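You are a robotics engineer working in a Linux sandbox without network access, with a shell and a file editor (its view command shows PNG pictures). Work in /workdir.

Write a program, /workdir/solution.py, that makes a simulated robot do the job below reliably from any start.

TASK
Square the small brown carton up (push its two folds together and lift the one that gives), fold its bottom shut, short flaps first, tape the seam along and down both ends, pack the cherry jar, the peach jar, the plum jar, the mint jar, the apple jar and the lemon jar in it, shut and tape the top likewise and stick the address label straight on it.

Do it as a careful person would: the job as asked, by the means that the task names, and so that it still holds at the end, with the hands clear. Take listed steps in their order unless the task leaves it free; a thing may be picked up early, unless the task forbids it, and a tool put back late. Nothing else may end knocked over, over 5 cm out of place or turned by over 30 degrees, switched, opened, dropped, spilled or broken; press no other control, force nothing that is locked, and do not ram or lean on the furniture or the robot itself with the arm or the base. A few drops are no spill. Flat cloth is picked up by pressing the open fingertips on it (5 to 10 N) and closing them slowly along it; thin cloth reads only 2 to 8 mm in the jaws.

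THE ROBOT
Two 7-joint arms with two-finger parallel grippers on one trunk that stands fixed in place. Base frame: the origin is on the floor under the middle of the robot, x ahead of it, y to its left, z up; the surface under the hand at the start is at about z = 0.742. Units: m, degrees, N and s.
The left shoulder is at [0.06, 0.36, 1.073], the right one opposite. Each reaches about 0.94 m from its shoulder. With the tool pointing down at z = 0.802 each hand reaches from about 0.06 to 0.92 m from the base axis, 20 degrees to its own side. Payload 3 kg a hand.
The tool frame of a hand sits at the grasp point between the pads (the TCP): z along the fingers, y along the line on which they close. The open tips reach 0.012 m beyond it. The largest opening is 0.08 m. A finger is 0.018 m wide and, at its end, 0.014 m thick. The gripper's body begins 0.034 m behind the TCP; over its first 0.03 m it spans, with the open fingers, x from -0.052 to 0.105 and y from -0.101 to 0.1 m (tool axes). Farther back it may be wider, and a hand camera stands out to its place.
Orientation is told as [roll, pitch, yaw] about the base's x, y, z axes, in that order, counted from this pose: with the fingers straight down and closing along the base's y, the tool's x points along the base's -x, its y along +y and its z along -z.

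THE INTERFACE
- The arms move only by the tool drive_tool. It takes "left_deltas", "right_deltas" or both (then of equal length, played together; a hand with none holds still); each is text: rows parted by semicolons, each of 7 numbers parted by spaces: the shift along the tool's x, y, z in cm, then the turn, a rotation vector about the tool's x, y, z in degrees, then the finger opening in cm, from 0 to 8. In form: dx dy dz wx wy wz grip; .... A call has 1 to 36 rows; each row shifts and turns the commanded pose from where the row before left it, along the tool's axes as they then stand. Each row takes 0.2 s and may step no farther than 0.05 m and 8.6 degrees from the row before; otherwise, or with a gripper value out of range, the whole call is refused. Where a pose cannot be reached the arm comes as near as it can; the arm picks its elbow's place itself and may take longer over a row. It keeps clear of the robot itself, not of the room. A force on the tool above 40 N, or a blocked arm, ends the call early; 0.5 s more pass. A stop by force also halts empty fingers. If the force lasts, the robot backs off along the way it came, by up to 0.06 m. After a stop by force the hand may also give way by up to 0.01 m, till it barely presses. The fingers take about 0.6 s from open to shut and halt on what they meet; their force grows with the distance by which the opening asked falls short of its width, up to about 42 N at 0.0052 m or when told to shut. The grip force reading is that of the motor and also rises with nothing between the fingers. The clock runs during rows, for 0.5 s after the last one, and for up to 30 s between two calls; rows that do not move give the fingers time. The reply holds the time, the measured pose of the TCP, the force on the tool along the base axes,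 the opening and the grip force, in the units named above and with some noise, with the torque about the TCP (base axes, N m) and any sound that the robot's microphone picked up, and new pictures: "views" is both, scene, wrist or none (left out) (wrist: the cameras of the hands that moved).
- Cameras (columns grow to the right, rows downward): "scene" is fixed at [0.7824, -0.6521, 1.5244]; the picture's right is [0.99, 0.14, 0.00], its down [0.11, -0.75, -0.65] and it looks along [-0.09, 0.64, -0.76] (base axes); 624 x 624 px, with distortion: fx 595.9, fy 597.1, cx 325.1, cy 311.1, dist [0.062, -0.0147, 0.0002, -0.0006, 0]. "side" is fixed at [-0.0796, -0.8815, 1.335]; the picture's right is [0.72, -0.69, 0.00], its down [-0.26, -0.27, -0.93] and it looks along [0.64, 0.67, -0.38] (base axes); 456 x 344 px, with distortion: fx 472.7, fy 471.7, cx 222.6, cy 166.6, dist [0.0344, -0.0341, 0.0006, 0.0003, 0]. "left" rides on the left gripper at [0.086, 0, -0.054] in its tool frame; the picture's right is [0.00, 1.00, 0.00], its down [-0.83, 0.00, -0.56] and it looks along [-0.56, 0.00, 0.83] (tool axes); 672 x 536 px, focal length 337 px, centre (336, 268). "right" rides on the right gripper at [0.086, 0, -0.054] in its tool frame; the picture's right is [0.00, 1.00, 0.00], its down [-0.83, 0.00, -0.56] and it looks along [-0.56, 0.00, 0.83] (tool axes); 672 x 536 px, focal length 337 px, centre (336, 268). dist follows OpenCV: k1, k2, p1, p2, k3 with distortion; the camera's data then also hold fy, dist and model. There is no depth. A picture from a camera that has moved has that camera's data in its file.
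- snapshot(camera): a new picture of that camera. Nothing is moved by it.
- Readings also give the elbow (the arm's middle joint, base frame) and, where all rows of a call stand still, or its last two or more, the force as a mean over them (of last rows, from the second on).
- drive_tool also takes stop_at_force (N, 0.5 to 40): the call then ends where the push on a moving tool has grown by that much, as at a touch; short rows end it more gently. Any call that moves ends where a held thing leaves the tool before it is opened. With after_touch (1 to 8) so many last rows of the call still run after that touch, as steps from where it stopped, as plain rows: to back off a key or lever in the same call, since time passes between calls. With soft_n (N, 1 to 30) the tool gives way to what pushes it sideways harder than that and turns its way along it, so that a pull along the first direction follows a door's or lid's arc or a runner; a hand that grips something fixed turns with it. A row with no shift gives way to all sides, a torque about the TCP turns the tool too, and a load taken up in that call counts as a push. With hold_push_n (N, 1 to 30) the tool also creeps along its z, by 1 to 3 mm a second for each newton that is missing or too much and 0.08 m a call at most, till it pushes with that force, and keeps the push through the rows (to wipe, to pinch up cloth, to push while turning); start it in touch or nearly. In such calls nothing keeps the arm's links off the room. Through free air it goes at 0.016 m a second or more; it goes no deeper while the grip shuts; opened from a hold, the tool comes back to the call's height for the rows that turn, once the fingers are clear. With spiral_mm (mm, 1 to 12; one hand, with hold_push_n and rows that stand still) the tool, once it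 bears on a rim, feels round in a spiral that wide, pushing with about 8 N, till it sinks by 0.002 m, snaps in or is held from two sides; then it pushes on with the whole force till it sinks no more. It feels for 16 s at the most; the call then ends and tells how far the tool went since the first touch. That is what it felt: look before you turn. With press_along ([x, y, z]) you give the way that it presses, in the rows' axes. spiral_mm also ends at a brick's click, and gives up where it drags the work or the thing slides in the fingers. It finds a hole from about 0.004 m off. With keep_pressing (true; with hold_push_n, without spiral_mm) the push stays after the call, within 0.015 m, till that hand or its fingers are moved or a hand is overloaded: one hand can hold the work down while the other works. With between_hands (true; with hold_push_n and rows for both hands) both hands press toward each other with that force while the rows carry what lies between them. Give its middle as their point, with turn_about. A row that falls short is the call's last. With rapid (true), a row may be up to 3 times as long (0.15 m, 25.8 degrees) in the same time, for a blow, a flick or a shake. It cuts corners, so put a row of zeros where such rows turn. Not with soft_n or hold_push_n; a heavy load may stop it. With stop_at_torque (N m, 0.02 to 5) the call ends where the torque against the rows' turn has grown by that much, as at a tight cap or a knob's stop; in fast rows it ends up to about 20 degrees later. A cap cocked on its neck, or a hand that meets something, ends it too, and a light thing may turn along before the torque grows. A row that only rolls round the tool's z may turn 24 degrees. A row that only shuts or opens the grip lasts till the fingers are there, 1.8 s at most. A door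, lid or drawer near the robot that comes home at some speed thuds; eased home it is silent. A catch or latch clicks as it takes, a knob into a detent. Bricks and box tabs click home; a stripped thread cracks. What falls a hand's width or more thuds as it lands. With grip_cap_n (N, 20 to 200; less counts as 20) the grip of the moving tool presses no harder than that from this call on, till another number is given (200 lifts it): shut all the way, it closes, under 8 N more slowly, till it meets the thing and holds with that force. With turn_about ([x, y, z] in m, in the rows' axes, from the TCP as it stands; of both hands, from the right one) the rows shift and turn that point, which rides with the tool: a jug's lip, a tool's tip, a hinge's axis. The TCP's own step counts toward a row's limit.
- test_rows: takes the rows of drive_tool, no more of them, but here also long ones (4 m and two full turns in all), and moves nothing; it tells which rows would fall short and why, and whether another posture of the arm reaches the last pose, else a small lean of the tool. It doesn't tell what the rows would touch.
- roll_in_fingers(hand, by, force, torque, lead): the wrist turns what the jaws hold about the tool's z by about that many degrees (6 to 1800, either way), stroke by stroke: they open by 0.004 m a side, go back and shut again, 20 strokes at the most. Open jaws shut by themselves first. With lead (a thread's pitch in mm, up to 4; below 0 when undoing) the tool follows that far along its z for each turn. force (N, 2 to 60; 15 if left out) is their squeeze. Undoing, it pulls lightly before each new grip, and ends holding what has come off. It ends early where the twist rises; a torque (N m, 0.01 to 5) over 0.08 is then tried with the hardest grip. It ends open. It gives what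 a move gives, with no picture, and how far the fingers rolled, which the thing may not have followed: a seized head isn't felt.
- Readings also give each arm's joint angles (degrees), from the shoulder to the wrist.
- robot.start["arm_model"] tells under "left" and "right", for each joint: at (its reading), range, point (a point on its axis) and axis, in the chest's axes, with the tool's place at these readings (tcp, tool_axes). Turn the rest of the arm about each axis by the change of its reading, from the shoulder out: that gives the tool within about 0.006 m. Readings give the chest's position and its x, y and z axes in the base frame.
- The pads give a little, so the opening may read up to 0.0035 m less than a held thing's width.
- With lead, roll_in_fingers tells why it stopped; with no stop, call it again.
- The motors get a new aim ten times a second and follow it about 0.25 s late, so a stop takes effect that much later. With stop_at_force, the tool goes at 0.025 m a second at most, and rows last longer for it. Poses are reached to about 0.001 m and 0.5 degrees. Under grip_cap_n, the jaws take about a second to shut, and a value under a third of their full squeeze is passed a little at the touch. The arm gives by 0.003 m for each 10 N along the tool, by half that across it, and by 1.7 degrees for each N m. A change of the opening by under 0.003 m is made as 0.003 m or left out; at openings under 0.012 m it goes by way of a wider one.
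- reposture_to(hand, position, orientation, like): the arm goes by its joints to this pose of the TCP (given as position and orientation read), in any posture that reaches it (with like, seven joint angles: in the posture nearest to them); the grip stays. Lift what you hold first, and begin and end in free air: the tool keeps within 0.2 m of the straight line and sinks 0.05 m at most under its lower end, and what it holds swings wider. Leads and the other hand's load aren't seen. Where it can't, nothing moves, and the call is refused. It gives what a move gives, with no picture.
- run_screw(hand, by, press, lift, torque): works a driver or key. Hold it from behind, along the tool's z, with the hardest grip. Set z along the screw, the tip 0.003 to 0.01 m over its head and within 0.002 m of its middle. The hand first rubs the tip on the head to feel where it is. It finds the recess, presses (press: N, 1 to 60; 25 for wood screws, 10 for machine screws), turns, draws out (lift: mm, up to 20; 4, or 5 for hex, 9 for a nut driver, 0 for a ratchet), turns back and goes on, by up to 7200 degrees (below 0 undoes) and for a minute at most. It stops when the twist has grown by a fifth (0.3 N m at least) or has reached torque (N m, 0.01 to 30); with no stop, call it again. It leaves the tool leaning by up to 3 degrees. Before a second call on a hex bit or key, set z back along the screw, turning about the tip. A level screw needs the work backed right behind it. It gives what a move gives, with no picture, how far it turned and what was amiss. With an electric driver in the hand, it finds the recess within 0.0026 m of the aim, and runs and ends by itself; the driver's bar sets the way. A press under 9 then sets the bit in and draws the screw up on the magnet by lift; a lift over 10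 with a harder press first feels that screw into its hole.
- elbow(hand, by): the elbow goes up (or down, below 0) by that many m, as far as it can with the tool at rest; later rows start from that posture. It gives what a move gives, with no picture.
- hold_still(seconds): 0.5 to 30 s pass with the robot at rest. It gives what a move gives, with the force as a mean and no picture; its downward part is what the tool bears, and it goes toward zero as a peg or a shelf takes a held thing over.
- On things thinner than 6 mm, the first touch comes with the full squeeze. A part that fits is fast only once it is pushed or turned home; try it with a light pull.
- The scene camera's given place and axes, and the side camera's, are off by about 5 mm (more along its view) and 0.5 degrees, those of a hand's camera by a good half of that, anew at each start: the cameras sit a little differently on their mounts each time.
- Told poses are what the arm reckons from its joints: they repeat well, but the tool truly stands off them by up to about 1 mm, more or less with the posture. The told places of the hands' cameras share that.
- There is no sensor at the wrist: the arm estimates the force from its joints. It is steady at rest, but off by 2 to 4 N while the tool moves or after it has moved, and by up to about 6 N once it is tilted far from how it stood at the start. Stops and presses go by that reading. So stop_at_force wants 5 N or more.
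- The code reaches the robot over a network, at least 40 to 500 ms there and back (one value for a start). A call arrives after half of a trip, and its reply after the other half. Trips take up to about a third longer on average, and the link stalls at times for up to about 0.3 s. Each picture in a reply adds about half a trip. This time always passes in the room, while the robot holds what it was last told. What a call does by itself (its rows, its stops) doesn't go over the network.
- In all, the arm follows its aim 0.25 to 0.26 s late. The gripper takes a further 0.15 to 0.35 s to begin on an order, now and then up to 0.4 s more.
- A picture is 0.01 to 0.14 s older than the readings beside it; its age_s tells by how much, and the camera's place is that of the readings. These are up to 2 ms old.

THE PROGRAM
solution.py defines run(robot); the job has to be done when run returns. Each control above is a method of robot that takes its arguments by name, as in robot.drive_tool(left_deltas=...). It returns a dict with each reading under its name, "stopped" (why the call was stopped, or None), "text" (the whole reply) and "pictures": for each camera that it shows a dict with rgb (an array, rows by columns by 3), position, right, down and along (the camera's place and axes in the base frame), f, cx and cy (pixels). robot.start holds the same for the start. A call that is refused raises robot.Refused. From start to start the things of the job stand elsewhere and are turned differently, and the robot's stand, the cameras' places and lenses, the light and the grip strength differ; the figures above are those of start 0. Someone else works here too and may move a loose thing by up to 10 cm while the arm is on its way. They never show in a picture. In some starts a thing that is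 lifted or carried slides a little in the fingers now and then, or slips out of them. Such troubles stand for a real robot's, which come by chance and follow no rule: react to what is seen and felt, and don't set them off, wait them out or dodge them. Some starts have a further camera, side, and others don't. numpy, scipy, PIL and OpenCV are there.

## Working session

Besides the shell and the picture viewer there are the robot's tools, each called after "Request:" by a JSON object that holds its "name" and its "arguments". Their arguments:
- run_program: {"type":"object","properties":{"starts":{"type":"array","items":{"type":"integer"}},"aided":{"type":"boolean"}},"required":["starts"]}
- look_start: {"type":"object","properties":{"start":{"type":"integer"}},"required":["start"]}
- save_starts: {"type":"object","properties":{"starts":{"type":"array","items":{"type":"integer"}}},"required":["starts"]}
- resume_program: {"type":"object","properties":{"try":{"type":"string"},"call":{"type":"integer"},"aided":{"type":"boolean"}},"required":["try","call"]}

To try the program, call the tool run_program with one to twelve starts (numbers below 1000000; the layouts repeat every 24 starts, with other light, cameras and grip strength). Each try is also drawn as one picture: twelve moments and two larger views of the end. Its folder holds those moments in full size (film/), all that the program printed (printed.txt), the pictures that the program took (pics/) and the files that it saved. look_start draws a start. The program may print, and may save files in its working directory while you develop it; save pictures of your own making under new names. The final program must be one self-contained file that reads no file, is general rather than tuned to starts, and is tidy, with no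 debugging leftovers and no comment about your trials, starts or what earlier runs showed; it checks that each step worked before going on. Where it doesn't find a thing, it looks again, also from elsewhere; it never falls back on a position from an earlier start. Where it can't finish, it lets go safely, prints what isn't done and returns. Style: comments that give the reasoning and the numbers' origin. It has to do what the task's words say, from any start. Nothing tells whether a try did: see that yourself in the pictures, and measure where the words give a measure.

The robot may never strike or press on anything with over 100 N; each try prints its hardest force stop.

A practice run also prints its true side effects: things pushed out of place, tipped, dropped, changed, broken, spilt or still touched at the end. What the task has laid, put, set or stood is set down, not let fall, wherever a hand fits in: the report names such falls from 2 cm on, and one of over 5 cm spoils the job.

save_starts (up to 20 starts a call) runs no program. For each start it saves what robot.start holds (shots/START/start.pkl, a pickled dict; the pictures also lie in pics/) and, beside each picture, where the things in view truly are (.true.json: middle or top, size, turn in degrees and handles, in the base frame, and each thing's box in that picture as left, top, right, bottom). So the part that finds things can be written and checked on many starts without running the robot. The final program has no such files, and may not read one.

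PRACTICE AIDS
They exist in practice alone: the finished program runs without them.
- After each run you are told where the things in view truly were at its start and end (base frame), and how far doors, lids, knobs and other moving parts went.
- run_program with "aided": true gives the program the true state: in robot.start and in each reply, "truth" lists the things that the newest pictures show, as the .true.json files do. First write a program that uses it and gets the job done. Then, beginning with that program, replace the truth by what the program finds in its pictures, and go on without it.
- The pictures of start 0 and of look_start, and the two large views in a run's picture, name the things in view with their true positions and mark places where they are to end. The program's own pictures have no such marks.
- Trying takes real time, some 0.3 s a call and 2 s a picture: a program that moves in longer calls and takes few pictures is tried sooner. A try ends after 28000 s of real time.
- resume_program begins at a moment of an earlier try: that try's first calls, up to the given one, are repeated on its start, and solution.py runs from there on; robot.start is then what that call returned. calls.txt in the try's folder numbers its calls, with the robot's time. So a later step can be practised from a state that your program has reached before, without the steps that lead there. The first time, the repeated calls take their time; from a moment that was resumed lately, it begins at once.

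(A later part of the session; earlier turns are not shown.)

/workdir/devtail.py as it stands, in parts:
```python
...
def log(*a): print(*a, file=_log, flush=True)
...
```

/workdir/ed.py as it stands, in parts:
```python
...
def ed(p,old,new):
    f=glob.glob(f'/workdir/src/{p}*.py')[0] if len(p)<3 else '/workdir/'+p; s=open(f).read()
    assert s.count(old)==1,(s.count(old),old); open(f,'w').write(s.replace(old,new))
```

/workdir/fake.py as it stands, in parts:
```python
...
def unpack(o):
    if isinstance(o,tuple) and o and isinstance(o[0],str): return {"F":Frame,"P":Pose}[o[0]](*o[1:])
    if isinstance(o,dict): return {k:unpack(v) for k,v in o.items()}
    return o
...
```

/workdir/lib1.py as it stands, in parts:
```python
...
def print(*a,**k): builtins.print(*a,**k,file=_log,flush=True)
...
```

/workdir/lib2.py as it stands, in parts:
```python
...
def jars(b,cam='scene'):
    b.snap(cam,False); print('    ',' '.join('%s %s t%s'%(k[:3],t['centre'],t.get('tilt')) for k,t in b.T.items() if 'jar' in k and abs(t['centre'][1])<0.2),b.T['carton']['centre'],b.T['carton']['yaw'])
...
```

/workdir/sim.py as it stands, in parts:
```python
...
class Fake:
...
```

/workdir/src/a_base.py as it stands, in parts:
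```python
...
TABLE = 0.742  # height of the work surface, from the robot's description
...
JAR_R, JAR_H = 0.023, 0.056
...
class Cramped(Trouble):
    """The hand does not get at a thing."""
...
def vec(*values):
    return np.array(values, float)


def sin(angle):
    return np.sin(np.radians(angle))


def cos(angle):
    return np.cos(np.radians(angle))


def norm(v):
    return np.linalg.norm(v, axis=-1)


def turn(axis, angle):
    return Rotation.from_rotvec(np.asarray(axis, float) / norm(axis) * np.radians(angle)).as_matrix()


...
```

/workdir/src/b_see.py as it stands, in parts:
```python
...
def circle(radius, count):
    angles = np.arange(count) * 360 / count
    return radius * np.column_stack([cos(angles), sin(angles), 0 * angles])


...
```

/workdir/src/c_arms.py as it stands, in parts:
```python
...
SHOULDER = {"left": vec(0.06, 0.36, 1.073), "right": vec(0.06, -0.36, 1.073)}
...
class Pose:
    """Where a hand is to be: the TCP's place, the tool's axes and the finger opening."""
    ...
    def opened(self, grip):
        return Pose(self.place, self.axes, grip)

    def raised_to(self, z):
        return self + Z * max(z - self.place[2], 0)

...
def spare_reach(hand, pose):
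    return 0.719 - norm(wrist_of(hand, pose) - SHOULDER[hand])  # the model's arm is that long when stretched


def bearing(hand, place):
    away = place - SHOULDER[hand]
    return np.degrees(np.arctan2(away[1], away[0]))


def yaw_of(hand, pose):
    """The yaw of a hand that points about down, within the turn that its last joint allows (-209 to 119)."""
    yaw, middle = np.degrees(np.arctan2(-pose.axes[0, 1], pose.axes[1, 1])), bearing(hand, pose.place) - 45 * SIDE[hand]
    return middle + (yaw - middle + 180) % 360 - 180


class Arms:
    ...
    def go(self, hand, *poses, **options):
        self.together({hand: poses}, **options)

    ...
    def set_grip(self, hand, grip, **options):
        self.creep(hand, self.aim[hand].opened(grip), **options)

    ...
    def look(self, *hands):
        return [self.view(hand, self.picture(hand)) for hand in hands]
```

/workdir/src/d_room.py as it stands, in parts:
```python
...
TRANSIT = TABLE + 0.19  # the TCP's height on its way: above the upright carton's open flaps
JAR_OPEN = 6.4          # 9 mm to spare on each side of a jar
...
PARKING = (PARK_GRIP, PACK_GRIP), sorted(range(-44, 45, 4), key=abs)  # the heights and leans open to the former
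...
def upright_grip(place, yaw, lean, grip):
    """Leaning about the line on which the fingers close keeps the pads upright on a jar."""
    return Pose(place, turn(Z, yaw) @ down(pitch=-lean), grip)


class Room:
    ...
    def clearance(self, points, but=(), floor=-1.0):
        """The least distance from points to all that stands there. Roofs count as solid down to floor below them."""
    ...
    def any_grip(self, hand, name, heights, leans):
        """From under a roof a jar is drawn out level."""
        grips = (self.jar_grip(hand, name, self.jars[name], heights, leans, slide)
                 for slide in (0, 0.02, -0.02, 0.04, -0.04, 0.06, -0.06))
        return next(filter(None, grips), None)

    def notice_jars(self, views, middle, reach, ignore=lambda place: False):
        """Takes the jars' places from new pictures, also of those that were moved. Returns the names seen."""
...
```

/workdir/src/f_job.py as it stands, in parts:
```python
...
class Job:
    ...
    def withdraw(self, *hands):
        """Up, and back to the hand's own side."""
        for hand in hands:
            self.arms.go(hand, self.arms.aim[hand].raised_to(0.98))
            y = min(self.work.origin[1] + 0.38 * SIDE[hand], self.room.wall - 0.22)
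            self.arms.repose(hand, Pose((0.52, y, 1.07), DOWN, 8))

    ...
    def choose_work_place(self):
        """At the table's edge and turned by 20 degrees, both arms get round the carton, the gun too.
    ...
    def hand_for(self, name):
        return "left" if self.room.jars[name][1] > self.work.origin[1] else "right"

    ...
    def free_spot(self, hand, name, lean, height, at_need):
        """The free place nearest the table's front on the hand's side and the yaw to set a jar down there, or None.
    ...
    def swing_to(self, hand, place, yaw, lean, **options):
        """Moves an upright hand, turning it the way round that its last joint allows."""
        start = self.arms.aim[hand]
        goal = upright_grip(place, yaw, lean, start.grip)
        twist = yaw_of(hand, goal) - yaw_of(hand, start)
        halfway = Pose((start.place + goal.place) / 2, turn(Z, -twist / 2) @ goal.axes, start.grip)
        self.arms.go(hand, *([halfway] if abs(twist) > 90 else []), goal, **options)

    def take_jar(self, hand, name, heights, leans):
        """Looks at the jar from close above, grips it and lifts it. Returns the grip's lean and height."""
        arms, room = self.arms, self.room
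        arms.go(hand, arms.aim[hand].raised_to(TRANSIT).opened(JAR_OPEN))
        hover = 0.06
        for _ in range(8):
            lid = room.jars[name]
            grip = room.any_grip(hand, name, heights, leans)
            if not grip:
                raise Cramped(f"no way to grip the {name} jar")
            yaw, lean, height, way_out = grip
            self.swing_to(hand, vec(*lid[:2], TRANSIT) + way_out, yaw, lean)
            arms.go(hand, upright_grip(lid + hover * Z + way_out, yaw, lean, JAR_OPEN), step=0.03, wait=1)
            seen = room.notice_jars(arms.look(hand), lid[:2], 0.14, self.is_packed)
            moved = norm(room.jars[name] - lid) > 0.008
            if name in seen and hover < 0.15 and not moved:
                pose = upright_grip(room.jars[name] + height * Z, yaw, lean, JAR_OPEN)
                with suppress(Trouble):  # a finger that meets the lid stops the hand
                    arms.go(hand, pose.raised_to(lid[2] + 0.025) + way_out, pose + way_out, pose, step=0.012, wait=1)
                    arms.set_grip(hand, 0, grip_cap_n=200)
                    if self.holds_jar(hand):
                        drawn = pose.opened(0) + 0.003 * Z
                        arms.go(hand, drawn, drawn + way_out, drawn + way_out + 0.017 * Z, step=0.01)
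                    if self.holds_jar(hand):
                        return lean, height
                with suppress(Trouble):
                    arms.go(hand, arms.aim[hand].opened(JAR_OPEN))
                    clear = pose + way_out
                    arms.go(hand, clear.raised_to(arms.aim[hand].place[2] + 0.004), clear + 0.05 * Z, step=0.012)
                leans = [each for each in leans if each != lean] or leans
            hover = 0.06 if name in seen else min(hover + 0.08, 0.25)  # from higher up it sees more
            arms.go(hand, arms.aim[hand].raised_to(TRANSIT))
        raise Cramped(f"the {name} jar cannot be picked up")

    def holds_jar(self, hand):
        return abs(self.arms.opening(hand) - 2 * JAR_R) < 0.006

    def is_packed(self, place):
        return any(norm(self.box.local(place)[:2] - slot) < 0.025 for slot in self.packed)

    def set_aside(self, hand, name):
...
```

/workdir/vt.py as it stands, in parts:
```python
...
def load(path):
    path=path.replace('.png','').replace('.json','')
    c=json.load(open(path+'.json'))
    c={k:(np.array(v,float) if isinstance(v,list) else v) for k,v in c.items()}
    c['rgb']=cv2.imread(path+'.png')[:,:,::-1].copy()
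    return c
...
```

```bash
cd /workdir; grep -n -B6 -A8 "STOP" runs/102_start147/log.txt | cut -c1-330 | head -60; cat fk; sed -n 1,80p fake.py
```

```text
52-48 take_jar:1242  |l 0.520,0.373,1.070 lag 0.0,-0.1,-0.1 F -2,2,0 g64.0/0 q-2,-15,0,135,0,60,-2 
53-49 swing_to:1237  |l 0.722,0.244,0.933 lag 0.4,-0.0,1.2 F -0,2,2 g64.0/0 q5,30,5,98,-3,53,2 
54-50 take_jar:1251  |l 0.722,0.244,0.858 lag 0.0,-0.0,-0.0 F -0,0,0 g64.0/0 q6,36,5,99,-4,45,2 
55-  JARS pea -0.4,0.9
56-52 take_jar:1257  |l 0.722,0.244,0.789 lag 0.1,-0.2,-0.5 F -2,-0,2 g64.0/0 q6,44,4,97,-4,39,3 
57-53 take_jar:1258  |l 0.722,0.244,0.790 lag 0.1,-0.2,-0.4 F -1,-0,2 g45.8/29 q6,44,4,97,-4,39,3 
58:54 take_jar:1261  |l 0.722,0.244,0.811 lag 0.5,0.3,0.7 F -2,1,3 g35.9/0 q6,42,4,98,-4,41,3 STOP stopped in row 4 (left hand): the held thing left the tool; the commanded pose is now the measured one
59:55 take_jar:1265  |l 0.721,0.244,0.810 lag -0.8,-0.5,-0.4 F -1,0,2 g63.8/0 q6,42,4,98,-4,41,3 STOP stopped in row 1 (left hand): the force on the tool passed its limit at 40 N (the readings are from after the stop); the commanded pose is now the measured one
60-56 take_jar:1270  |l 0.721,0.244,0.931 lag 0.1,0.3,-0.5 F -0,2,-0 g63.8/0 q6,30,5,98,-3,52,2 
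61-57 swing_to:1237  |l 0.722,0.243,0.932 lag 0.3,-0.4,0.4 F 0,1,1 g63.8/0 q6,32,5,93,-3,59,2 
62-58 take_jar:1251  |l 0.722,0.244,0.858 lag 0.5,0.6,0.1 F 0,0,2 g63.8/0 q6,38,5,94,-4,51,2 
63-  JARS pea -0.8,0.8
64-60 take_jar:1270  |l 0.722,0.244,0.932 lag -0.1,0.1,0.1 F 0,1,0 g63.8/0 q6,32,5,93,-3,59,2 
65-61 swing_to:1237  |l 0.722,0.222,0.932 lag -0.1,-0.4,-0.1 F -1,1,1 g63.8/0 q7,33,6,92,-3,59,2 
66-62 take_jar:1251  |l 0.723,0.224,0.858 lag 0.4,0.9,-0.2 F -2,1,2 g63.8/0 q7,39,5,93,-4,52,2 
67-  JARS pea -0.4,0.7
#!/bin/bash
# fk ARGS: fake.py on all layouts in two processes -> /tmp/f.txt
python3 fake.py "$@" 0 1 2 3 4 5 6 7 8 9 10 11 > /tmp/f1.txt 2>&1 & python3 fake.py "$@" 12 13 14 15 16 17 18 19 20 21 22 23 > /tmp/f2.txt 2>&1; wait; cat /tmp/f1.txt /tmp/f2.txt > /tmp/f.txt
"""offline kinematic run of the whole job on a surveyed layout. fake.py [-v] layouts..."""
import sys,os,glob,pickle,numpy as np
import sim
G={'__name__':'sol'}
exec(compile(''.join(open(f).read() for f in sorted(glob.glob('/workdir/src/*.py'))),'sol','exec'),G)
globals().update({k:v for k,v in G.items() if k[0]!='_'})
def unpack(o):
    if isinstance(o,tuple) and o and isinstance(o[0],str): return {"F":Frame,"P":Pose}[o[0]](*o[1:])
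    if isinstance(o,dict): return {k:unpack(v) for k,v in o.items()}
    return o
def stack():
    f=sys._getframe(); out=[]
    while f:
        if isinstance(f.f_locals.get('self'),Job) and f.f_code.co_name[0]!='<': out.append(f)
        f=f.f_back
    return out
class F2(sim.Fake):
    Refused=KeyError
    def measure(s,m):
        st=stack(); names=[f.f_code.co_name for f in st]; s.extra=sim.GUN if s.job.hold else None
        super().measure(m); room=s.job.room
        but=[f.f_locals['name'] for f in st if 'name' in f.f_locals]
        for h in s.A:
            L,p,R,_=sim.links(s.A[h],s.q[h]); H=np.vstack(hand_parts(s.g[h]*100)[2 if 'tape' in names or 'take_label' in names else 0:])@R.T+p
            low=L[L[:,2]-L[:,3]<1.0]
            cc,room.carton=room.carton,None; e=min([room.clearance(H,but)]+[room.clearance(l[None,:3],but)-l[3] for l in low]); room.carton=cc
            m[h[0]+'env']=min(m.get(h[0]+'env',9),e)
    def say(s,m,tag):
        f=stack()[0]; lim=dict(arms=.008,wall=.01,lim=.005,q4=.035,q6=.002,z=.008,env=.003)
        bad=['%s %d'%(k,v*1000) for k,v in m.items() if (k in lim and v<lim[k]) or (k not in lim and k[0] in tag[:2] and v<lim[k[1:]])]
        if bad or 'FAIL' in tag or s.verbose:
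            print('  %s:%d'%(f.f_code.co_name,f.f_lineno),tag,*(bad if not s.verbose else ['%s %d'%(k,v*1000) for k,v in m.items() if k in('arms','wall','lenv','renv')]+['!']*bool(bad)+bad),*[h[0]+str(np.round(s.q[h]).astype(int).tolist()).replace(' ','') for h in s.A if h[0] in tag[:2]])
def go(i,verbose=False,steps=range(1,12)):
    ck=unpack(pickle.load(open(f'/workdir/v/lay{i}.pkl','rb')))
    r=F2(wall=ck['room']['wall'],q={'left':[5,8,0,112,0,50,-85],'right':[15,8,0,112,0,50,-75]}); r.verbose=verbose
    job=r.job=Job(r); job.__dict__.update(ck['job']); job.room.__dict__.update(ck['room']); job.choose_work_place()
    A=job.arms
    A.look=lambda *h,**k:list(h); A.picture=lambda h:h; job.holds_jar=lambda h:True
    job.room.notice_jars=lambda *a,**k:list(job.room.jars)
    def fl(views,angles,spread): job.angle=angles[0] if len(angles)==1 else 28; return True
    job.find_lying=fl; job.find_box=lambda v,f,*a,**k:list(f)
    G['locate']=lambda views,shape,feat,z,near,r,s,extra=(),*a,**k:(Frame(*near,z),list(extra),1.0); G['gather_lids']=lambda *a:[0]*6; G['lid_place']=lambda g:job.box.origin; G['hub_rim']=lambda *v:np.zeros(3); G['hub_is_up']=lambda *v:True; G['tape_contrast']=lambda *v:np.ones(3)
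    def opening(h):
        n=stack()[0].f_code.co_name if stack() else ''
        return {'pinch_flap':0.0034,'grip_gun':0.022}.get(n,r.g[h])
    A.opening=opening
    note=A.note
    def note2(*a,**k): note(*a,**k); A.sounds='rip snap'
    A.note=note2; A.lag=lambda *a:np.zeros(3)
    def press(hand,d,lag,point=None):
        t=0.012 if d@job.box.along>0.5 else 0.006
        A.shift(hand,d*(t+lag)); return t,t+lag
    A.press=press
    pass
    print('LAYOUT',i,'work',job.work.pose.round(3),'flat',job.flat.pose.round(3),'wall %.3f'%job.room.wall,'gun',job.room.gun.pose.round(3),'label',job.room.label.pose.round(3))
    tj=job.take_jar
    def tj2(h,n,*a):
        o=tj(h,n,*a)
        if abs(o[0])>5: print('   grip',n,o,'yaw %.0f'%yaw_of(h,A.aim[h]),'free %.4f'%job.room.room_for((A.aim[h]-0.02*Z).opened(6.4),[n]))
        return o
    job.take_jar=tj2
    j0=dict(job.room.jars)
    for k,(name,step) in enumerate(job.steps()):
        if k==0 or k>max(steps): continue
        r.verbose=verbose and k in steps
        try: step()
        except Trouble as e: print('  TROUBLE',name,e); break
        if k==1: print('   parked',*['%s %.2f,%.2f>%.2f,%.2f'%(n[:2],*j0[n][:2],*p[:2]) for n,p in job.room.jars.items() if norm(p-j0[n])>0.001])
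    return job
if __name__=='__main__':
    a=sys.argv[1:]; v='-v' in a; st=range(1,12)
    for x in a:
        if x.startswith('s'): st=eval('['+x[1:]+']')
    for i in a:
        if i.isdigit(): go(int(i),v,st)
```

```bash
cd /workdir; cp -r src src_102; cat ed.py; python3 - <<'EOF'
from ed import ed
ed('f','''        """Moves an upright hand, turning it the way round that its last joint allows."""
        start = self.arms.aim[hand]
        goal = upright_grip(place, yaw, lean, start.grip)
        twist = yaw_of(hand, goal) - yaw_of(hand, start)
        halfway = Pose((start.place + goal.place) / 2, turn(Z, -twist / 2) @ goal.axes, start.grip)
        self.arms.go(hand, *([halfway] if abs(twist) > 90 else []), goal, **options)
''','''        """Moves an upright hand, turning it the way round that its last joint allows and keeping it within reach."""
        start, way = self.arms.aim[hand], []
        goal = upright_grip(place, yaw, lean, start.grip)
        twist = yaw_of(hand, goal) - yaw_of(hand, start)
        tilt = Rotation.from_matrix(start.axes.T @ turn(Z, -twist) @ goal.axes).as_rotvec()
        for share in np.arange(1, 6) / 6:
            axes = turn(Z, share * twist) @ start.axes @ Rotation.from_rotvec(share * tilt).as_matrix()
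            pose = Pose(start.place + share * (goal.place - start.place), axes, start.grip)
            way.append(pose - 1.2 * max(0.012 - spare_reach(hand, pose), 0) * turn(Z, bearing(hand, pose.place)) @ X)
        self.arms.go(hand, *way, goal, **options)
''')
old=open('src/f_job.py').read()
i=old.index('    def take_jar('); j=old.index('    def holds_jar(')
new='''    def take_jar(self, hand, name, heights, leans):
        """Looks at the jar from close above, grips it and lifts it. Returns the grip's lean and height."""
        arms, room, hover = self.arms, self.room, 0.06
        for _ in range(8):
            arms.go(hand, arms.aim[hand].raised_to(TRANSIT).opened(JAR_OPEN))
            lid, grip = room.jars[name], room.any_grip(hand, name, heights, leans)
            if not grip:
                raise Cramped(f"no way to grip the {name} jar")
            yaw, lean, height, way_out = grip
            try:
                self.swing_to(hand, vec(*lid[:2], TRANSIT) + way_out, yaw, lean)
                arms.go(hand, upright_grip(lid + hover * Z + way_out, yaw, lean, JAR_OPEN), step=0.03, wait=1)
            except Trouble:  # the arm has wound itself up or met something
                self.withdraw(hand)
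            else:
                seen = name in room.notice_jars(arms.look(hand), lid[:2], 0.14, self.is_packed)
                if not seen or hover > 0.15 or norm(room.jars[name] - lid) > 0.008:
                    hover = 0.06 if seen else min(hover + 0.08, 0.25)  # from higher up it sees more
                    continue
                if self.lift_jar(hand, upright_grip(room.jars[name] + height * Z, yaw, lean, JAR_OPEN), way_out):
                    return lean, height
            leans = [each for each in leans if each != lean] or leans
        raise Cramped(f"the {name} jar cannot be picked up")

    def lift_jar(self, hand, pose, way_out):
        """Tells whether the jar came along. If not, the hand gets clear of it."""
        arms, clear = self.arms, pose + way_out
        with suppress(Trouble):  # a finger that meets the lid stops the hand
            arms.go(hand, clear.raised_to(TABLE + JAR_H + 0.025), clear, pose, step=0.012, wait=1)
            arms.set_grip(hand, 0, grip_cap_n=200)
            if self.holds_jar(hand):
                arms.go(hand, *[each.opened(0) for each in (pose + 0.003 * Z, clear + 0.003 * Z, clear + 0.02 * Z)],
                        step=0.01)
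            if self.holds_jar(hand):
                return True
        with suppress(Trouble):  # it rises as it opens, since the fingertips may rest on the lid
            arms.go(hand, arms.aim[hand].opened(JAR_OPEN) + 0.005 * Z, wait=2)
            arms.go(hand, clear.raised_to(arms.aim[hand].place[2]), clear + 0.05 * Z, step=0.012)
        return False

'''
open('src/f_job.py','w').write(old[:i]+new+old[j:])
EOF
awk 'length>120' src/*.py; ./fk; grep -c LAYOUT /tmp/f.txt; grep -c TROUBLE /tmp/f.txt; grep -E "swing_to|FAIL|Error" /tmp/f.txt | head -20
```

```text
"""ed(file_prefix, old, new): exact unique replace in src"""
import glob
def ed(p,old,new):
    f=glob.glob(f'/workdir/src/{p}*.py')[0] if len(p)<3 else '/workdir/'+p; s=open(f).read()
    assert s.count(old)==1,(s.count(old),old); open(f,'w').write(s.replace(old,new))
24
0
```

```bash
cd /workdir; cat sim.py | head -120
```

```text
"""offline kinematic stand-in for the robot: postures, reach, arm-arm and arm-wall clearance"""
import numpy as np, kin
from kin import Rot,Arm,rot
from scipy.spatial import cKDTree
R0=np.diag([-1.,1,-1])
def boxpts(x,y,z,d=0.008):
    g=[np.linspace(a,b,max(2,int((b-a)/d)+1)) for a,b in(x,y,z)]
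    P=np.stack(np.meshgrid(*g,indexing='ij'),-1).reshape(-1,3)
    on=np.zeros(len(P),bool)
    for i in range(3): on|=(P[:,i]==g[i][0])|(P[:,i]==g[i][-1])
    return P[on]
def _body():
    B=boxpts((-.031,.031),(-.1,.1),(-.1,-.034)); B[:,0]*=np.interp(abs(B[:,1]),[0.03,0.1],[1,0.65])
    a=np.linspace(0,6.28,24); W=np.array([[.045*np.cos(t),.045*np.sin(t),z] for t in a for z in np.arange(-.2,-.1,.012)])
    return np.vstack([B,boxpts((-.052,-.028),(-.016,.016),(-.077,-.04)),boxpts((.079,.105),(-.013,.013),(-.075,-.049)),boxpts((.03,.08),(-.01,.01),(-.085,-.07)),W])
BODY=_body()
def fingers(g):
    F=boxpts((-.009,.009),(0,1),(-.034,.012),0.006); F=F[(F[:,1]==0)|(F[:,1]==1)]; F[:,1]=g/2+F[:,1]*np.interp(F[:,2],[-.02,.008],[.026,.014])
    return np.vstack([F,F*[1,-1,1]])
def links(A,q):
    p,R,P,Ax=A.fk(q,True); S=[]
    for a,b,r in((1,2,.06),(2,3,.06)):
        for t in np.linspace(0,1,7): S.append([*(P[a]+(P[b]-P[a])*t),r])
    sg=1 if A.h=='right' else -1; f=-sg*Ax[4]; y=Ax[5]*sg
    for k in(-.055,0,.055): S.append([*(P[3]+Ax[3]*k),.055])
    for t,k,r in((.34,0,.058),(.3,0,.058),(.25,0,.058),(.2,.02,.055),(.15,.05,.045),(.1,.075,.04),(.05,.085,.042),(0,.08,.05),(0,.04,.048),(0,0,.048)): S.append([*(P[4]+f*t+y*k),r])
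    for t in(.03,.07,.11,.14): S.append([*(P[6]-R[:,2]*t),.047])
    return np.array(S),p,R,P
class Fake:
    def __init__(s,start=kin.S,wall=0.53,q=None):
        s.A={h:Arm(h,start) for h in('left','right')}; s.q={h:np.array(q[h] if q else start[h+'_joint angles'],float) for h in s.A}
        s.g={h:0.08 for h in s.A}; s.cmd={h:s.A[h].fk(s.q[h]) for h in s.A}; s.wall=wall; s.start=s.reply(); s.extra=None; s.env=None; s.n=0; s.verbose=True
    def reply(s):
        r={'stopped':None,'text':'','clock':0,'pictures':{}}
        for h in s.A:
            p,R=s.cmd[h]; r[h+'_position']=list(np.round(p,4)); r[h+'_orientation']=list(Rot.from_matrix(R@R0.T).as_euler('xyz',degrees=True))
            r[h+'_wrist_force']=r[h+'_torque']=[0,0,0]; r[h+'_opening']=s.g[h]; r[h+'_grip_force']=23; r[h+'_joint angles']=list(s.q[h]); r[h+'_elbow']=list(s.A[h].fk(s.q[h],True)[2][3])
        return r
    def measure(s,m):
        L={h:links(s.A[h],s.q[h]) for h in s.A}; H={h:np.vstack([BODY,fingers(s.g[h])])@L[h][2].T+L[h][1] for h in s.A}
        if s.extra is not None: H['left']=np.vstack([H['left'],s.extra@L['left'][2].T+L['left'][1]])
        l,r=L['left'][0],L['right'][0]
        d=min((np.linalg.norm(l[:,None,:3]-r[None,:,:3],axis=2)-l[:,3:]-r[:,3]).min(),(cKDTree(H['left']).query(r[:,:3])[0]-r[:,3]).min(),(cKDTree(H['right']).query(l[:,:3])[0]-l[:,3]).min(),cKDTree(H['left']).query(H['right'][::2])[0].min())
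        v={'arms':d,'wall':s.wall-max((l[7:,1]+l[7:,3]).max(),H['left'][:,1].max())}
        for h in s.A:
            v[h[0]+'lim']=np.minimum(s.q[h]-s.A[h].lim[:,0],s.A[h].lim[:,1]-s.q[h]).min()/1000; v[h[0]+'q4']=s.q[h][3]/1000; v[h[0]+'q6']=s.q[h][5]/1000
            v[h[0]+'z']=min(H[h][:len(BODY),2].min(),(L[h][0][:,2]-L[h][0][:,3]).min())-0.742
            if s.env: v[h[0]+'env']=s.env(H[h][:len(BODY)])
        for k in v: m[k]=min(m.get(k,9),v[k])
    def say(s,m,tag):
        s.n+=1
        if s.verbose: print('%3d'%s.n,tag,' '.join('%s %d'%(k,v*1000) for k,v in m.items() if k in('arms','wall') or (k[0] in tag and v<{'lim':.012,'q4':.055,'q6':.012,'z':.08,'env':.02}[k[1:]])),*[h[0]+str(np.round(s.q[h]).astype(int).tolist()).replace(' ','') for h in s.A if h[0] in tag])
    def drive_tool(s,left_deltas=None,right_deltas=None,**k):
        rows={h:[[float(v) for v in r.split()] for r in d.split(';')] for h,d in(('left',left_deltas),('right',right_deltas)) if d}; m={}; bad=''
        for i in range(len(next(iter(rows.values())))):
            for h in rows:
                r=rows[h][i]; p,R=s.cmd[h]
                for t in(.5,1):
                    c=(p+R@np.array(r[:3])/100*t,R@Rot.from_rotvec(np.array(r[3:6])*t,degrees=True).as_matrix())
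                    s.q[h],ok=s.A[h].ik(*c,s.q[h])
                s.cmd[h]=c; s.g[h]=r[6]/100
                if not ok and h not in bad: bad+=' FAIL %s ROW %d'%(h,i)
            s.measure(m)
        s.say(m,''.join(h[0] for h in rows)+bad.upper()); return s.reply()
    def elbow(s,hand,by):
        A=s.A[hand]; q=s.q[hand]; z0=A.fk(q,True)[2][3][2]; m={}
        for _ in range(150):
            p,R,P,Ax=A.fk(q,True); n=np.linalg.svd(np.vstack([np.cross(Ax,p-P).T,Ax.T]))[2][-1]
            c=[A.ik(*s.cmd[hand],q+sg*2*n)[0] for sg in(1,-1)]; zs=[A.fk(x,True)[2][3][2]*np.sign(by) for x in c]; i=int(np.argmax(zs))
            if zs[i]<=P[3][2]*np.sign(by)+1e-5 or abs(P[3][2]-z0)>=abs(by): break
            q=c[i]
        s.q[hand]=q; s.measure(m); s.say(m,hand[0]+' ELBOW'); return s.reply()
    def reposture_to(s,hand,position,orientation,like):
        c=(np.array(position),kin.rpy(*orientation)); q,ok=s.A[hand].ik(*c,np.array(like,float),pull=np.array(like,float)); q0=s.q[hand]; m={}
        for t in np.linspace(0,1,10): s.q[hand]=q0+(q-q0)*t; s.measure(m)
        s.cmd[hand]=c; s.say(m,hand[0]+' REPOST'+('' if ok else ' FAIL')); return s.reply()
    def hold_still(s,seconds): return s.reply()
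    def snapshot(s,camera): return {'pictures':{camera:None}}

GUN=np.vstack([boxpts((-.11,.015),(-.011,.011),(-.018,.018)),boxpts((.0,.125),(-.045,.015),(.022,.028)),np.array([[.081+.051*np.cos(t),-.023+.051*np.sin(t),z] for t in np.linspace(0,6.28,30) for z in(-.026,0,.022)]),boxpts((.125,.194),(.01,.047),(-.027,.028))])
_c,_s=np.cos(np.radians(17)),np.sin(np.radians(17)); GUN=(GUN-[0,0,.011])@np.array([[_c,0,_s],[0,1,0],[-_s,0,_c]])
def clear(ql,qr,extra=None,g=(0.022,0.08)):
    f=Fake(q={'left':ql,'right':qr}); f.extra=extra; f.g={'left':g[0],'right':g[1]}; m={}; f.measure(m); return round(m['arms']*1000),round(m['wall']*1000)
def why(ql,qr,g=(0.08,0.08),extra=None):
    A={h:Arm(h) for h in('left','right')}; q={'left':np.array(ql,float),'right':np.array(qr,float)}; g=dict(zip(A,g))
    L={h:links(A[h],q[h]) for h in A}; T={h:np.vstack([BODY,fingers(g[h])]) for h in A}
    if extra is not None: T['left']=np.vstack([T['left'],extra])
    H={h:T[h]@L[h][2].T+L[h][1] for h in A}; l,r=L['left'][0],L['right'][0]
    D=np.linalg.norm(l[:,None,:3]-r[None,:,:3],axis=2)-l[:,3:]-r[:,3]; print('link-link %d'%(D.min()*1000),np.unravel_index(D.argmin(),D.shape),end='; ')
    for a,b,S in(('left','right',r),('right','left',l)):
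        d,i=cKDTree(H[a]).query(S[:,:3]); d=d-S[:,3]; k=d.argmin(); print(a,'hand',T[a][i[k]].round(3),'-link',k,'%d'%(d[k]*1000),end='; ')
    d,i=cKDTree(H['left']).query(H['right']); k=d.argmin(); print('hands %d'%(d[k]*1000),T['left'][i[k]].round(3),T['right'][k].round(3))
```

```bash
cd /workdir; cat > v/mc_swing.py <<'EOF'
import sys,pickle,numpy as np,io,contextlib
import fake,sim
from fake import *
rng=np.random.default_rng(int(sys.argv[1])); tot=bad=0
class F3(sim.Fake):
    def measure(s,m):
        for h in s.A:
            m[h[0]+'lim']=min(m.get(h[0]+'lim',999),np.minimum(s.q[h]-s.A[h].lim[:,0],s.A[h].lim[:,1]-s.q[h]).min())
            m[h[0]+'q4']=min(m.get(h[0]+'q4',999),s.q[h][3]); m[h[0]+'q6']=min(m.get(h[0]+'q6',999),abs(s.q[h][5]))
    def say(s,m,tag): s.log.append((tag,m))
for it in range(60):
    i=int(rng.integers(24)); ck=unpack(pickle.load(open(f'/workdir/v/lay{i}.pkl','rb')))
    r=F3(wall=ck['room']['wall']); r.log=[]
    job=Job(r); job.__dict__.update(ck['job']); job.room.__dict__.update(ck['room']); job.choose_work_place(); room=job.room
    name=max(room.jars,key=lambda n:room.jars[n][0]+0.1*rng.random())
    hand=job.hand_for(name); job.withdraw(hand); job.arms.go(hand,job.arms.aim[hand].opened(6.4)); r.log=[]
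    home=room.jars[name].copy(); info=[]
    for k in range(2):
        if k:
            for _ in range(50):
                a=rng.uniform(0,360); p=home+rng.uniform(.04,.1)*vec(cos(a),sin(a),0)
                if room.clearance(p+circle(JAR_R,12)-JAR_H*Z,[name])>0.003: break
            room.jars[name]=p
        g=room.any_grip(hand,name,*PARKING); lid=room.jars[name]
        if not g: info.append(('nogrip',lid[:2].round(3))); break
        yaw,lean,h,w=g; info.append((lid[:2].round(3),round(yaw),lean))
        job.swing_to(hand,vec(*lid[:2],TRANSIT)+w,yaw,lean)
        job.arms.go(hand,upright_grip(lid+h*Z+w,yaw,lean,6.4)); job.arms.go(hand,job.arms.aim[hand].raised_to(TRANSIT))
    else:
        sp=job.free_spot(hand,name,lean,h,True)
        if sp:
            job.arms.go(hand,upright_grip(lid+(h+0.09)*Z+w,yaw,lean,6.4))
            job.swing_to(hand,vec(*sp[0][:2],lid[2]+h+0.09),sp[1],lean); info.append((sp[0][:2].round(2),round(sp[1])))
    tot+=1
    f=[(k,t,round(m[hand[0]+'lim']),round(m[hand[0]+'q4']),round(m[hand[0]+'q6'])) for k,(t,m) in enumerate(r.log) if 'FAIL' in t or m[hand[0]+'lim']<3 or m[hand[0]+'q4']<30]
    if f or info[-1][0] is 'nogrip': bad+=bool(f); print(i,hand,info,f)
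print('total',tot,'bad',bad)
EOF
(python3 -W ignore - 1 < v/mc_swing.py > /tmp/m1.txt 2>&1 & python3 -W ignore - 2 < v/mc_swing.py > /tmp/m2.txt 2>&1; wait); cat /tmp/m1.txt /tmp/m2.txt | cut -c1-260
```

```text
19 left [(array([0.894, 0.248]), -30, 24), ('nogrip', array([0.934, 0.304]))] []
18 right [(array([ 0.888, -0.18 ]), -10, 20), ('nogrip', array([ 0.951, -0.194]))] []
7 right [(array([ 0.898, -0.19 ]), -19, 24), ('nogrip', array([ 0.983, -0.197]))] []
19 left [(array([0.894, 0.248]), -30, 24), ('nogrip', array([0.95 , 0.238]))] []
18 right [(array([ 0.888, -0.18 ]), -10, 20), ('nogrip', array([ 0.934, -0.16 ]))] []
0 right [(array([ 0.897, -0.304]), 4, 20), ('nogrip', array([ 0.963, -0.318]))] []
1 right [(array([ 0.899, -0.149]), 7, 32), ('nogrip', array([ 0.917, -0.097]))] []
3 right [(array([ 0.932, -0.305]), 191, -36), ('nogrip', array([ 1.015, -0.31 ]))] []
6 right [(array([ 0.879, -0.157]), -9, 20), ('nogrip', array([ 0.959, -0.202]))] []
5 left [(array([0.86 , 0.211]), -11, 12), ('nogrip', array([0.944, 0.192]))] []
14 right [(array([ 0.894, -0.171]), -10, 28), ('nogrip', array([ 0.972, -0.224]))] []
18 right [(array([ 0.888, -0.18 ]), -10, 20), ('nogrip', array([ 0.967, -0.127]))] []
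1 right [(array([ 0.899, -0.149]), 7, 32), ('nogrip', array([ 0.962, -0.219]))] []
total 60 bad 0
14 right [(array([ 0.894, -0.171]), -10, 28), ('nogrip', array([ 0.903, -0.126]))] []
12 right [(array([ 0.906, -0.151]), -16, 40), ('nogrip', array([ 0.981, -0.164]))] []
18 right [(array([ 0.888, -0.18 ]), -10, 20), ('nogrip', array([ 0.941, -0.192]))] []
0 right [(array([ 0.897, -0.304]), 4, 20), ('nogrip', array([ 0.939, -0.278]))] []
12 right [(array([ 0.906, -0.151]), -16, 40), ('nogrip', array([ 0.962, -0.176]))] []
1 right [(array([ 0.899, -0.149]), 7, 32), ('nogrip', array([ 0.927, -0.106]))] []
3 right [(array([ 0.932, -0.305]), 191, -36), ('nogrip', array([ 0.955, -0.265]))] []
14 right [(array([ 0.894, -0.171]), -10, 28), ('nogrip', array([ 0.976, -0.196]))] []
1 right [(array([ 0.899, -0.149]), 7, 32), ('nogrip', array([ 0.914, -0.097]))] []
3 right [(array([ 0.932, -0.305]), 191, -36), ('nogrip', array([ 0.953, -0.236]))] []
1 right [(array([ 0.899, -0.149]), 7, 32), ('nogrip', array([ 0.969, -0.185]))] []
19 left [(array([0.894, 0.248]), -30, 24), ('nogrip', array([0.969, 0.272]))] []
0 right [(array([ 0.897, -0.304]), 4, 20), ('nogrip', array([ 0.983, -0.3  ]))] []
18 right [(array([ 0.888, -0.18 ]), -10, 20), ('nogrip', array([ 0.911, -0.235]))] []
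18 right [(array([ 0.888, -0.18 ]), -10, 20), ('nogrip', array([ 0.962, -0.195]))] []
14 right [(array([ 0.894, -0.171]), -10, 28), ('nogrip', array([ 0.973, -0.185]))] []
total 60 bad 0
```

```bash
cd /workdir; ls runs | wc -l; ls runs/098_start144 runs/089* | head -40; cat runs/102_start156/printed.txt | head
```

```text
214
runs/089_start132:
calls.txt
film
film.png
pics
printed.txt
solution.py

runs/089_start133:
calls.txt
film
film.png
pics
printed.txt
solution.py

runs/089_start134:
calls.txt
film
film.png
pics
printed.txt
solution.py

runs/089_start135:
calls.txt
film
film.png
pics
printed.txt
solution.py

runs/089_start136:
calls.txt
film
film.png
pics
printed.txt
solution.py
```

```bash
cd /workdir; cat > v/mc_far.py <<'EOF'
import sys,pickle,numpy as np,re,time
import fake,sim
from fake import *
for line in open('/tmp/m1.txt').readlines()+open('/tmp/m2.txt').readlines():
    if 'nogrip' not in line: continue
    i=int(line.split()[0]); v=[float(x) for x in re.findall(r'-?\d\.\d+',line)]
    ck=unpack(pickle.load(open(f'/workdir/v/lay{i}.pkl','rb')))
    job=Job(sim.Fake()); job.__dict__.update(ck['job']); job.room.__dict__.update(ck['room']); room=job.room
    name=min(room.jars,key=lambda n:norm(room.jars[n][:2]-v[:2])); room.jars[name]=vec(*v[2:4],TABLE+JAR_H); hand=job.hand_for(name)
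    out=[]
    for alone in (0,1):
        if alone: room.jars={name:room.jars[name]}
        for L in (44,52,60,72):
            g=room.any_grip(hand,name,PARKING[0],sorted(range(-L,L+1,4),key=abs))
            if g: break
        out.append((round(g[0]),g[1],g[2],round(norm(g[3]),2)) if g else None)
    lid=room.jars[name]
    print(i,hand,v[2:4],'r %.3f base %.3f'%(norm((lid-SHOULDER[hand])[:2]),norm(lid[:2])),'feeder',room.label.pose.round(2),'leaf',room.leaflet.pose.round(2),out)
EOF
python3 -W ignore - < v/mc_far.py
```

```text
19 left [0.934, 0.304] r 0.876 base 0.982 feeder [ 0.89 -0.33 25.71] leaf [ 0.87 -0.   -2.73] [None, None]
18 right [0.951, -0.194] r 0.906 base 0.971 feeder [ 0.76 -0.25 -0.17] leaf [0.88 0.12 0.18] [None, None]Traceback (most recent call last):
  File "<stdin>", line 9, in <module>
  File "sol", line 1114, in hand_for
AttributeError: 'NoneType' object has no attribute 'origin'
```

```bash
cd /workdir; sed -i 's/room=job.room$/room=job.room; job.choose_work_place()/' v/mc_far.py; python3 -W ignore - < v/mc_far.py
```

```text
19 left [0.934, 0.304] r 0.876 base 0.982 feeder [ 0.89 -0.33 25.71] leaf [ 0.87 -0.   -2.73] [None, None]
18 right [0.951, -0.194] r 0.906 base 0.971 feeder [ 0.76 -0.25 -0.17] leaf [0.88 0.12 0.18] [None, None]
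7 right [0.983, -0.197] r 0.937 base 1.003 feeder [ 0.77 -0.25  2.63] leaf [ 0.88  0.12 -0.13] [None, None]
19 left [0.95, 0.238] r 0.898 base 0.979 feeder [ 0.89 -0.33 25.71] leaf [ 0.87 -0.   -2.73] [None, None]
18 right [0.934, -0.16] r 0.897 base 0.948 feeder [ 0.76 -0.25 -0.17] leaf [0.88 0.12 0.18] [None, None]
0 right [0.963, -0.318] r 0.904 base 1.014 feeder [ 0.76 -0.4  -0.13] leaf [ 0.88 -0.03  0.04] [None, None]
1 right [0.917, -0.097] r 0.896 base 0.922 feeder [ 0.76 -0.25 -0.17] leaf [ 0.87  0.14 -2.19] [None, None]
3 right [1.015, -0.31] r 0.956 base 1.061 feeder [ 0.73 -0.34 -5.28] leaf [0.87 0.   2.  ] [None, None]
6 right [0.959, -0.202] r 0.913 base 0.980 feeder [ 0.74 -0.23  6.58] leaf [ 0.88  0.12 -0.02] [None, None]
5 left [0.944, 0.192] r 0.900 base 0.963 feeder [ 0.78 -0.39 -1.46] leaf [ 0.86 -0.05 -1.81] [None, None]
14 right [0.972, -0.224] r 0.922 base 0.997 feeder [ 0.74 -0.23 -4.79] leaf [ 0.86  0.12 -1.27] [None, None]
18 right [0.967, -0.127] r 0.936 base 0.975 feeder [ 0.76 -0.25 -0.17] leaf [0.88 0.12 0.18] [None, None]
1 right [0.962, -0.219] r 0.913 base 0.987 feeder [ 0.76 -0.25 -0.17] leaf [ 0.87  0.14 -2.19] [None, None]
14 right [0.903, -0.126] r 0.875 base 0.912 feeder [ 0.74 -0.23 -4.79] leaf [ 0.86  0.12 -1.27] [None, None]
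12 right [0.981, -0.164] r 0.942 base 0.995 feeder [ 0.74 -0.21 -3.14] leaf [0.87 0.12 2.03] [None, None]
18 right [0.941, -0.192] r 0.897 base 0.960 feeder [ 0.76 -0.25 -0.17] leaf [0.88 0.12 0.18] [None, None]
0 right [0.939, -0.278] r 0.883 base 0.979 feeder [ 0.76 -0.4  -0.13] leaf [ 0.88 -0.03  0.04] [None, None]
12 right [0.962, -0.176] r 0.921 base 0.978 feeder [ 0.74 -0.21 -3.14] leaf [0.87 0.12 2.03] [None, None]
1 right [0.927, -0.106] r 0.903 base 0.933 feeder [ 0.76 -0.25 -0.17] leaf [ 0.87  0.14 -2.19] [None, None]
3 right [0.955, -0.265] r 0.900 base 0.991 feeder [ 0.73 -0.34 -5.28] leaf [0.87 0.   2.  ] [None, None]
14 right [0.976, -0.196] r 0.931 base 0.995 feeder [ 0.74 -0.23 -4.79] leaf [ 0.86  0.12 -1.27] [None, None]
1 right [0.914, -0.097] r 0.894 base 0.919 feeder [ 0.76 -0.25 -0.17] leaf [ 0.87  0.14 -2.19] [None, None]
3 right [0.953, -0.236] r 0.902 base 0.982 feeder [ 0.73 -0.34 -5.28] leaf [0.87 0.   2.  ] [None, None]
1 right [0.969, -0.185] r 0.926 base 0.987 feeder [ 0.76 -0.25 -0.17] leaf [ 0.87  0.14 -2.19] [None, None]
19 left [0.969, 0.272] r 0.913 base 1.006 feeder [ 0.89 -0.33 25.71] leaf [ 0.87 -0.   -2.73] [None, None]
0 right [0.983, -0.3] r 0.925 base 1.028 feeder [ 0.76 -0.4  -0.13] leaf [ 0.88 -0.03  0.04] [None, None]
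18 right [0.911, -0.235] r 0.860 base 0.941 feeder [ 0.76 -0.25 -0.17] leaf [0.88 0.12 0.18] [None, None]
18 right [0.962, -0.195] r 0.917 base 0.982 feeder [ 0.76 -0.25 -0.17] leaf [0.88 0.12 0.18] [None, None]
14 right [0.973, -0.185] r 0.930 base 0.990 feeder [ 0.74 -0.23 -4.79] leaf [ 0.86  0.12 -1.27] [None, None]
```

```bash
cd /workdir; awk 'length>120' src/*.py; grep -n "def swing_to" -A14 src/f_job.py | head -20; ./mk 11
```

```text
275:    def swing_to(self, hand, place, yaw, lean, **options):
276-        """Moves an upright hand, turning it the way round that its last joint allows and keeping it within reach."""
277-        start, way = self.arms.aim[hand], []
278-        goal = upright_grip(place, yaw, lean, start.grip)
279-        twist = yaw_of(hand, goal) - yaw_of(hand, start)
280-        tilt = Rotation.from_matrix(start.axes.T @ turn(Z, -twist) @ goal.axes).as_rotvec()
281-        for share in np.arange(1, 6) / 6:
282-            axes = turn(Z, share * twist) @ start.axes @ Rotation.from_rotvec(share * tilt).as_matrix()
283-            pose = Pose(start.place + share * (goal.place - start.place), axes, start.grip)
284-            way.append(pose - 1.2 * max(0.012 - spare_reach(hand, pose), 0) * turn(Z, bearing(hand, pose.place)) @ X)
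285-        self.arms.go(hand, *way, goal, **options)
286-
287-    def take_jar(self, hand, name, heights, leans):
288-        """Looks at the jar from close above, grips it and lifts it. Returns the grip's lean and height."""
289-        arms, room, hover = self.arms, self.room, 0.06
```

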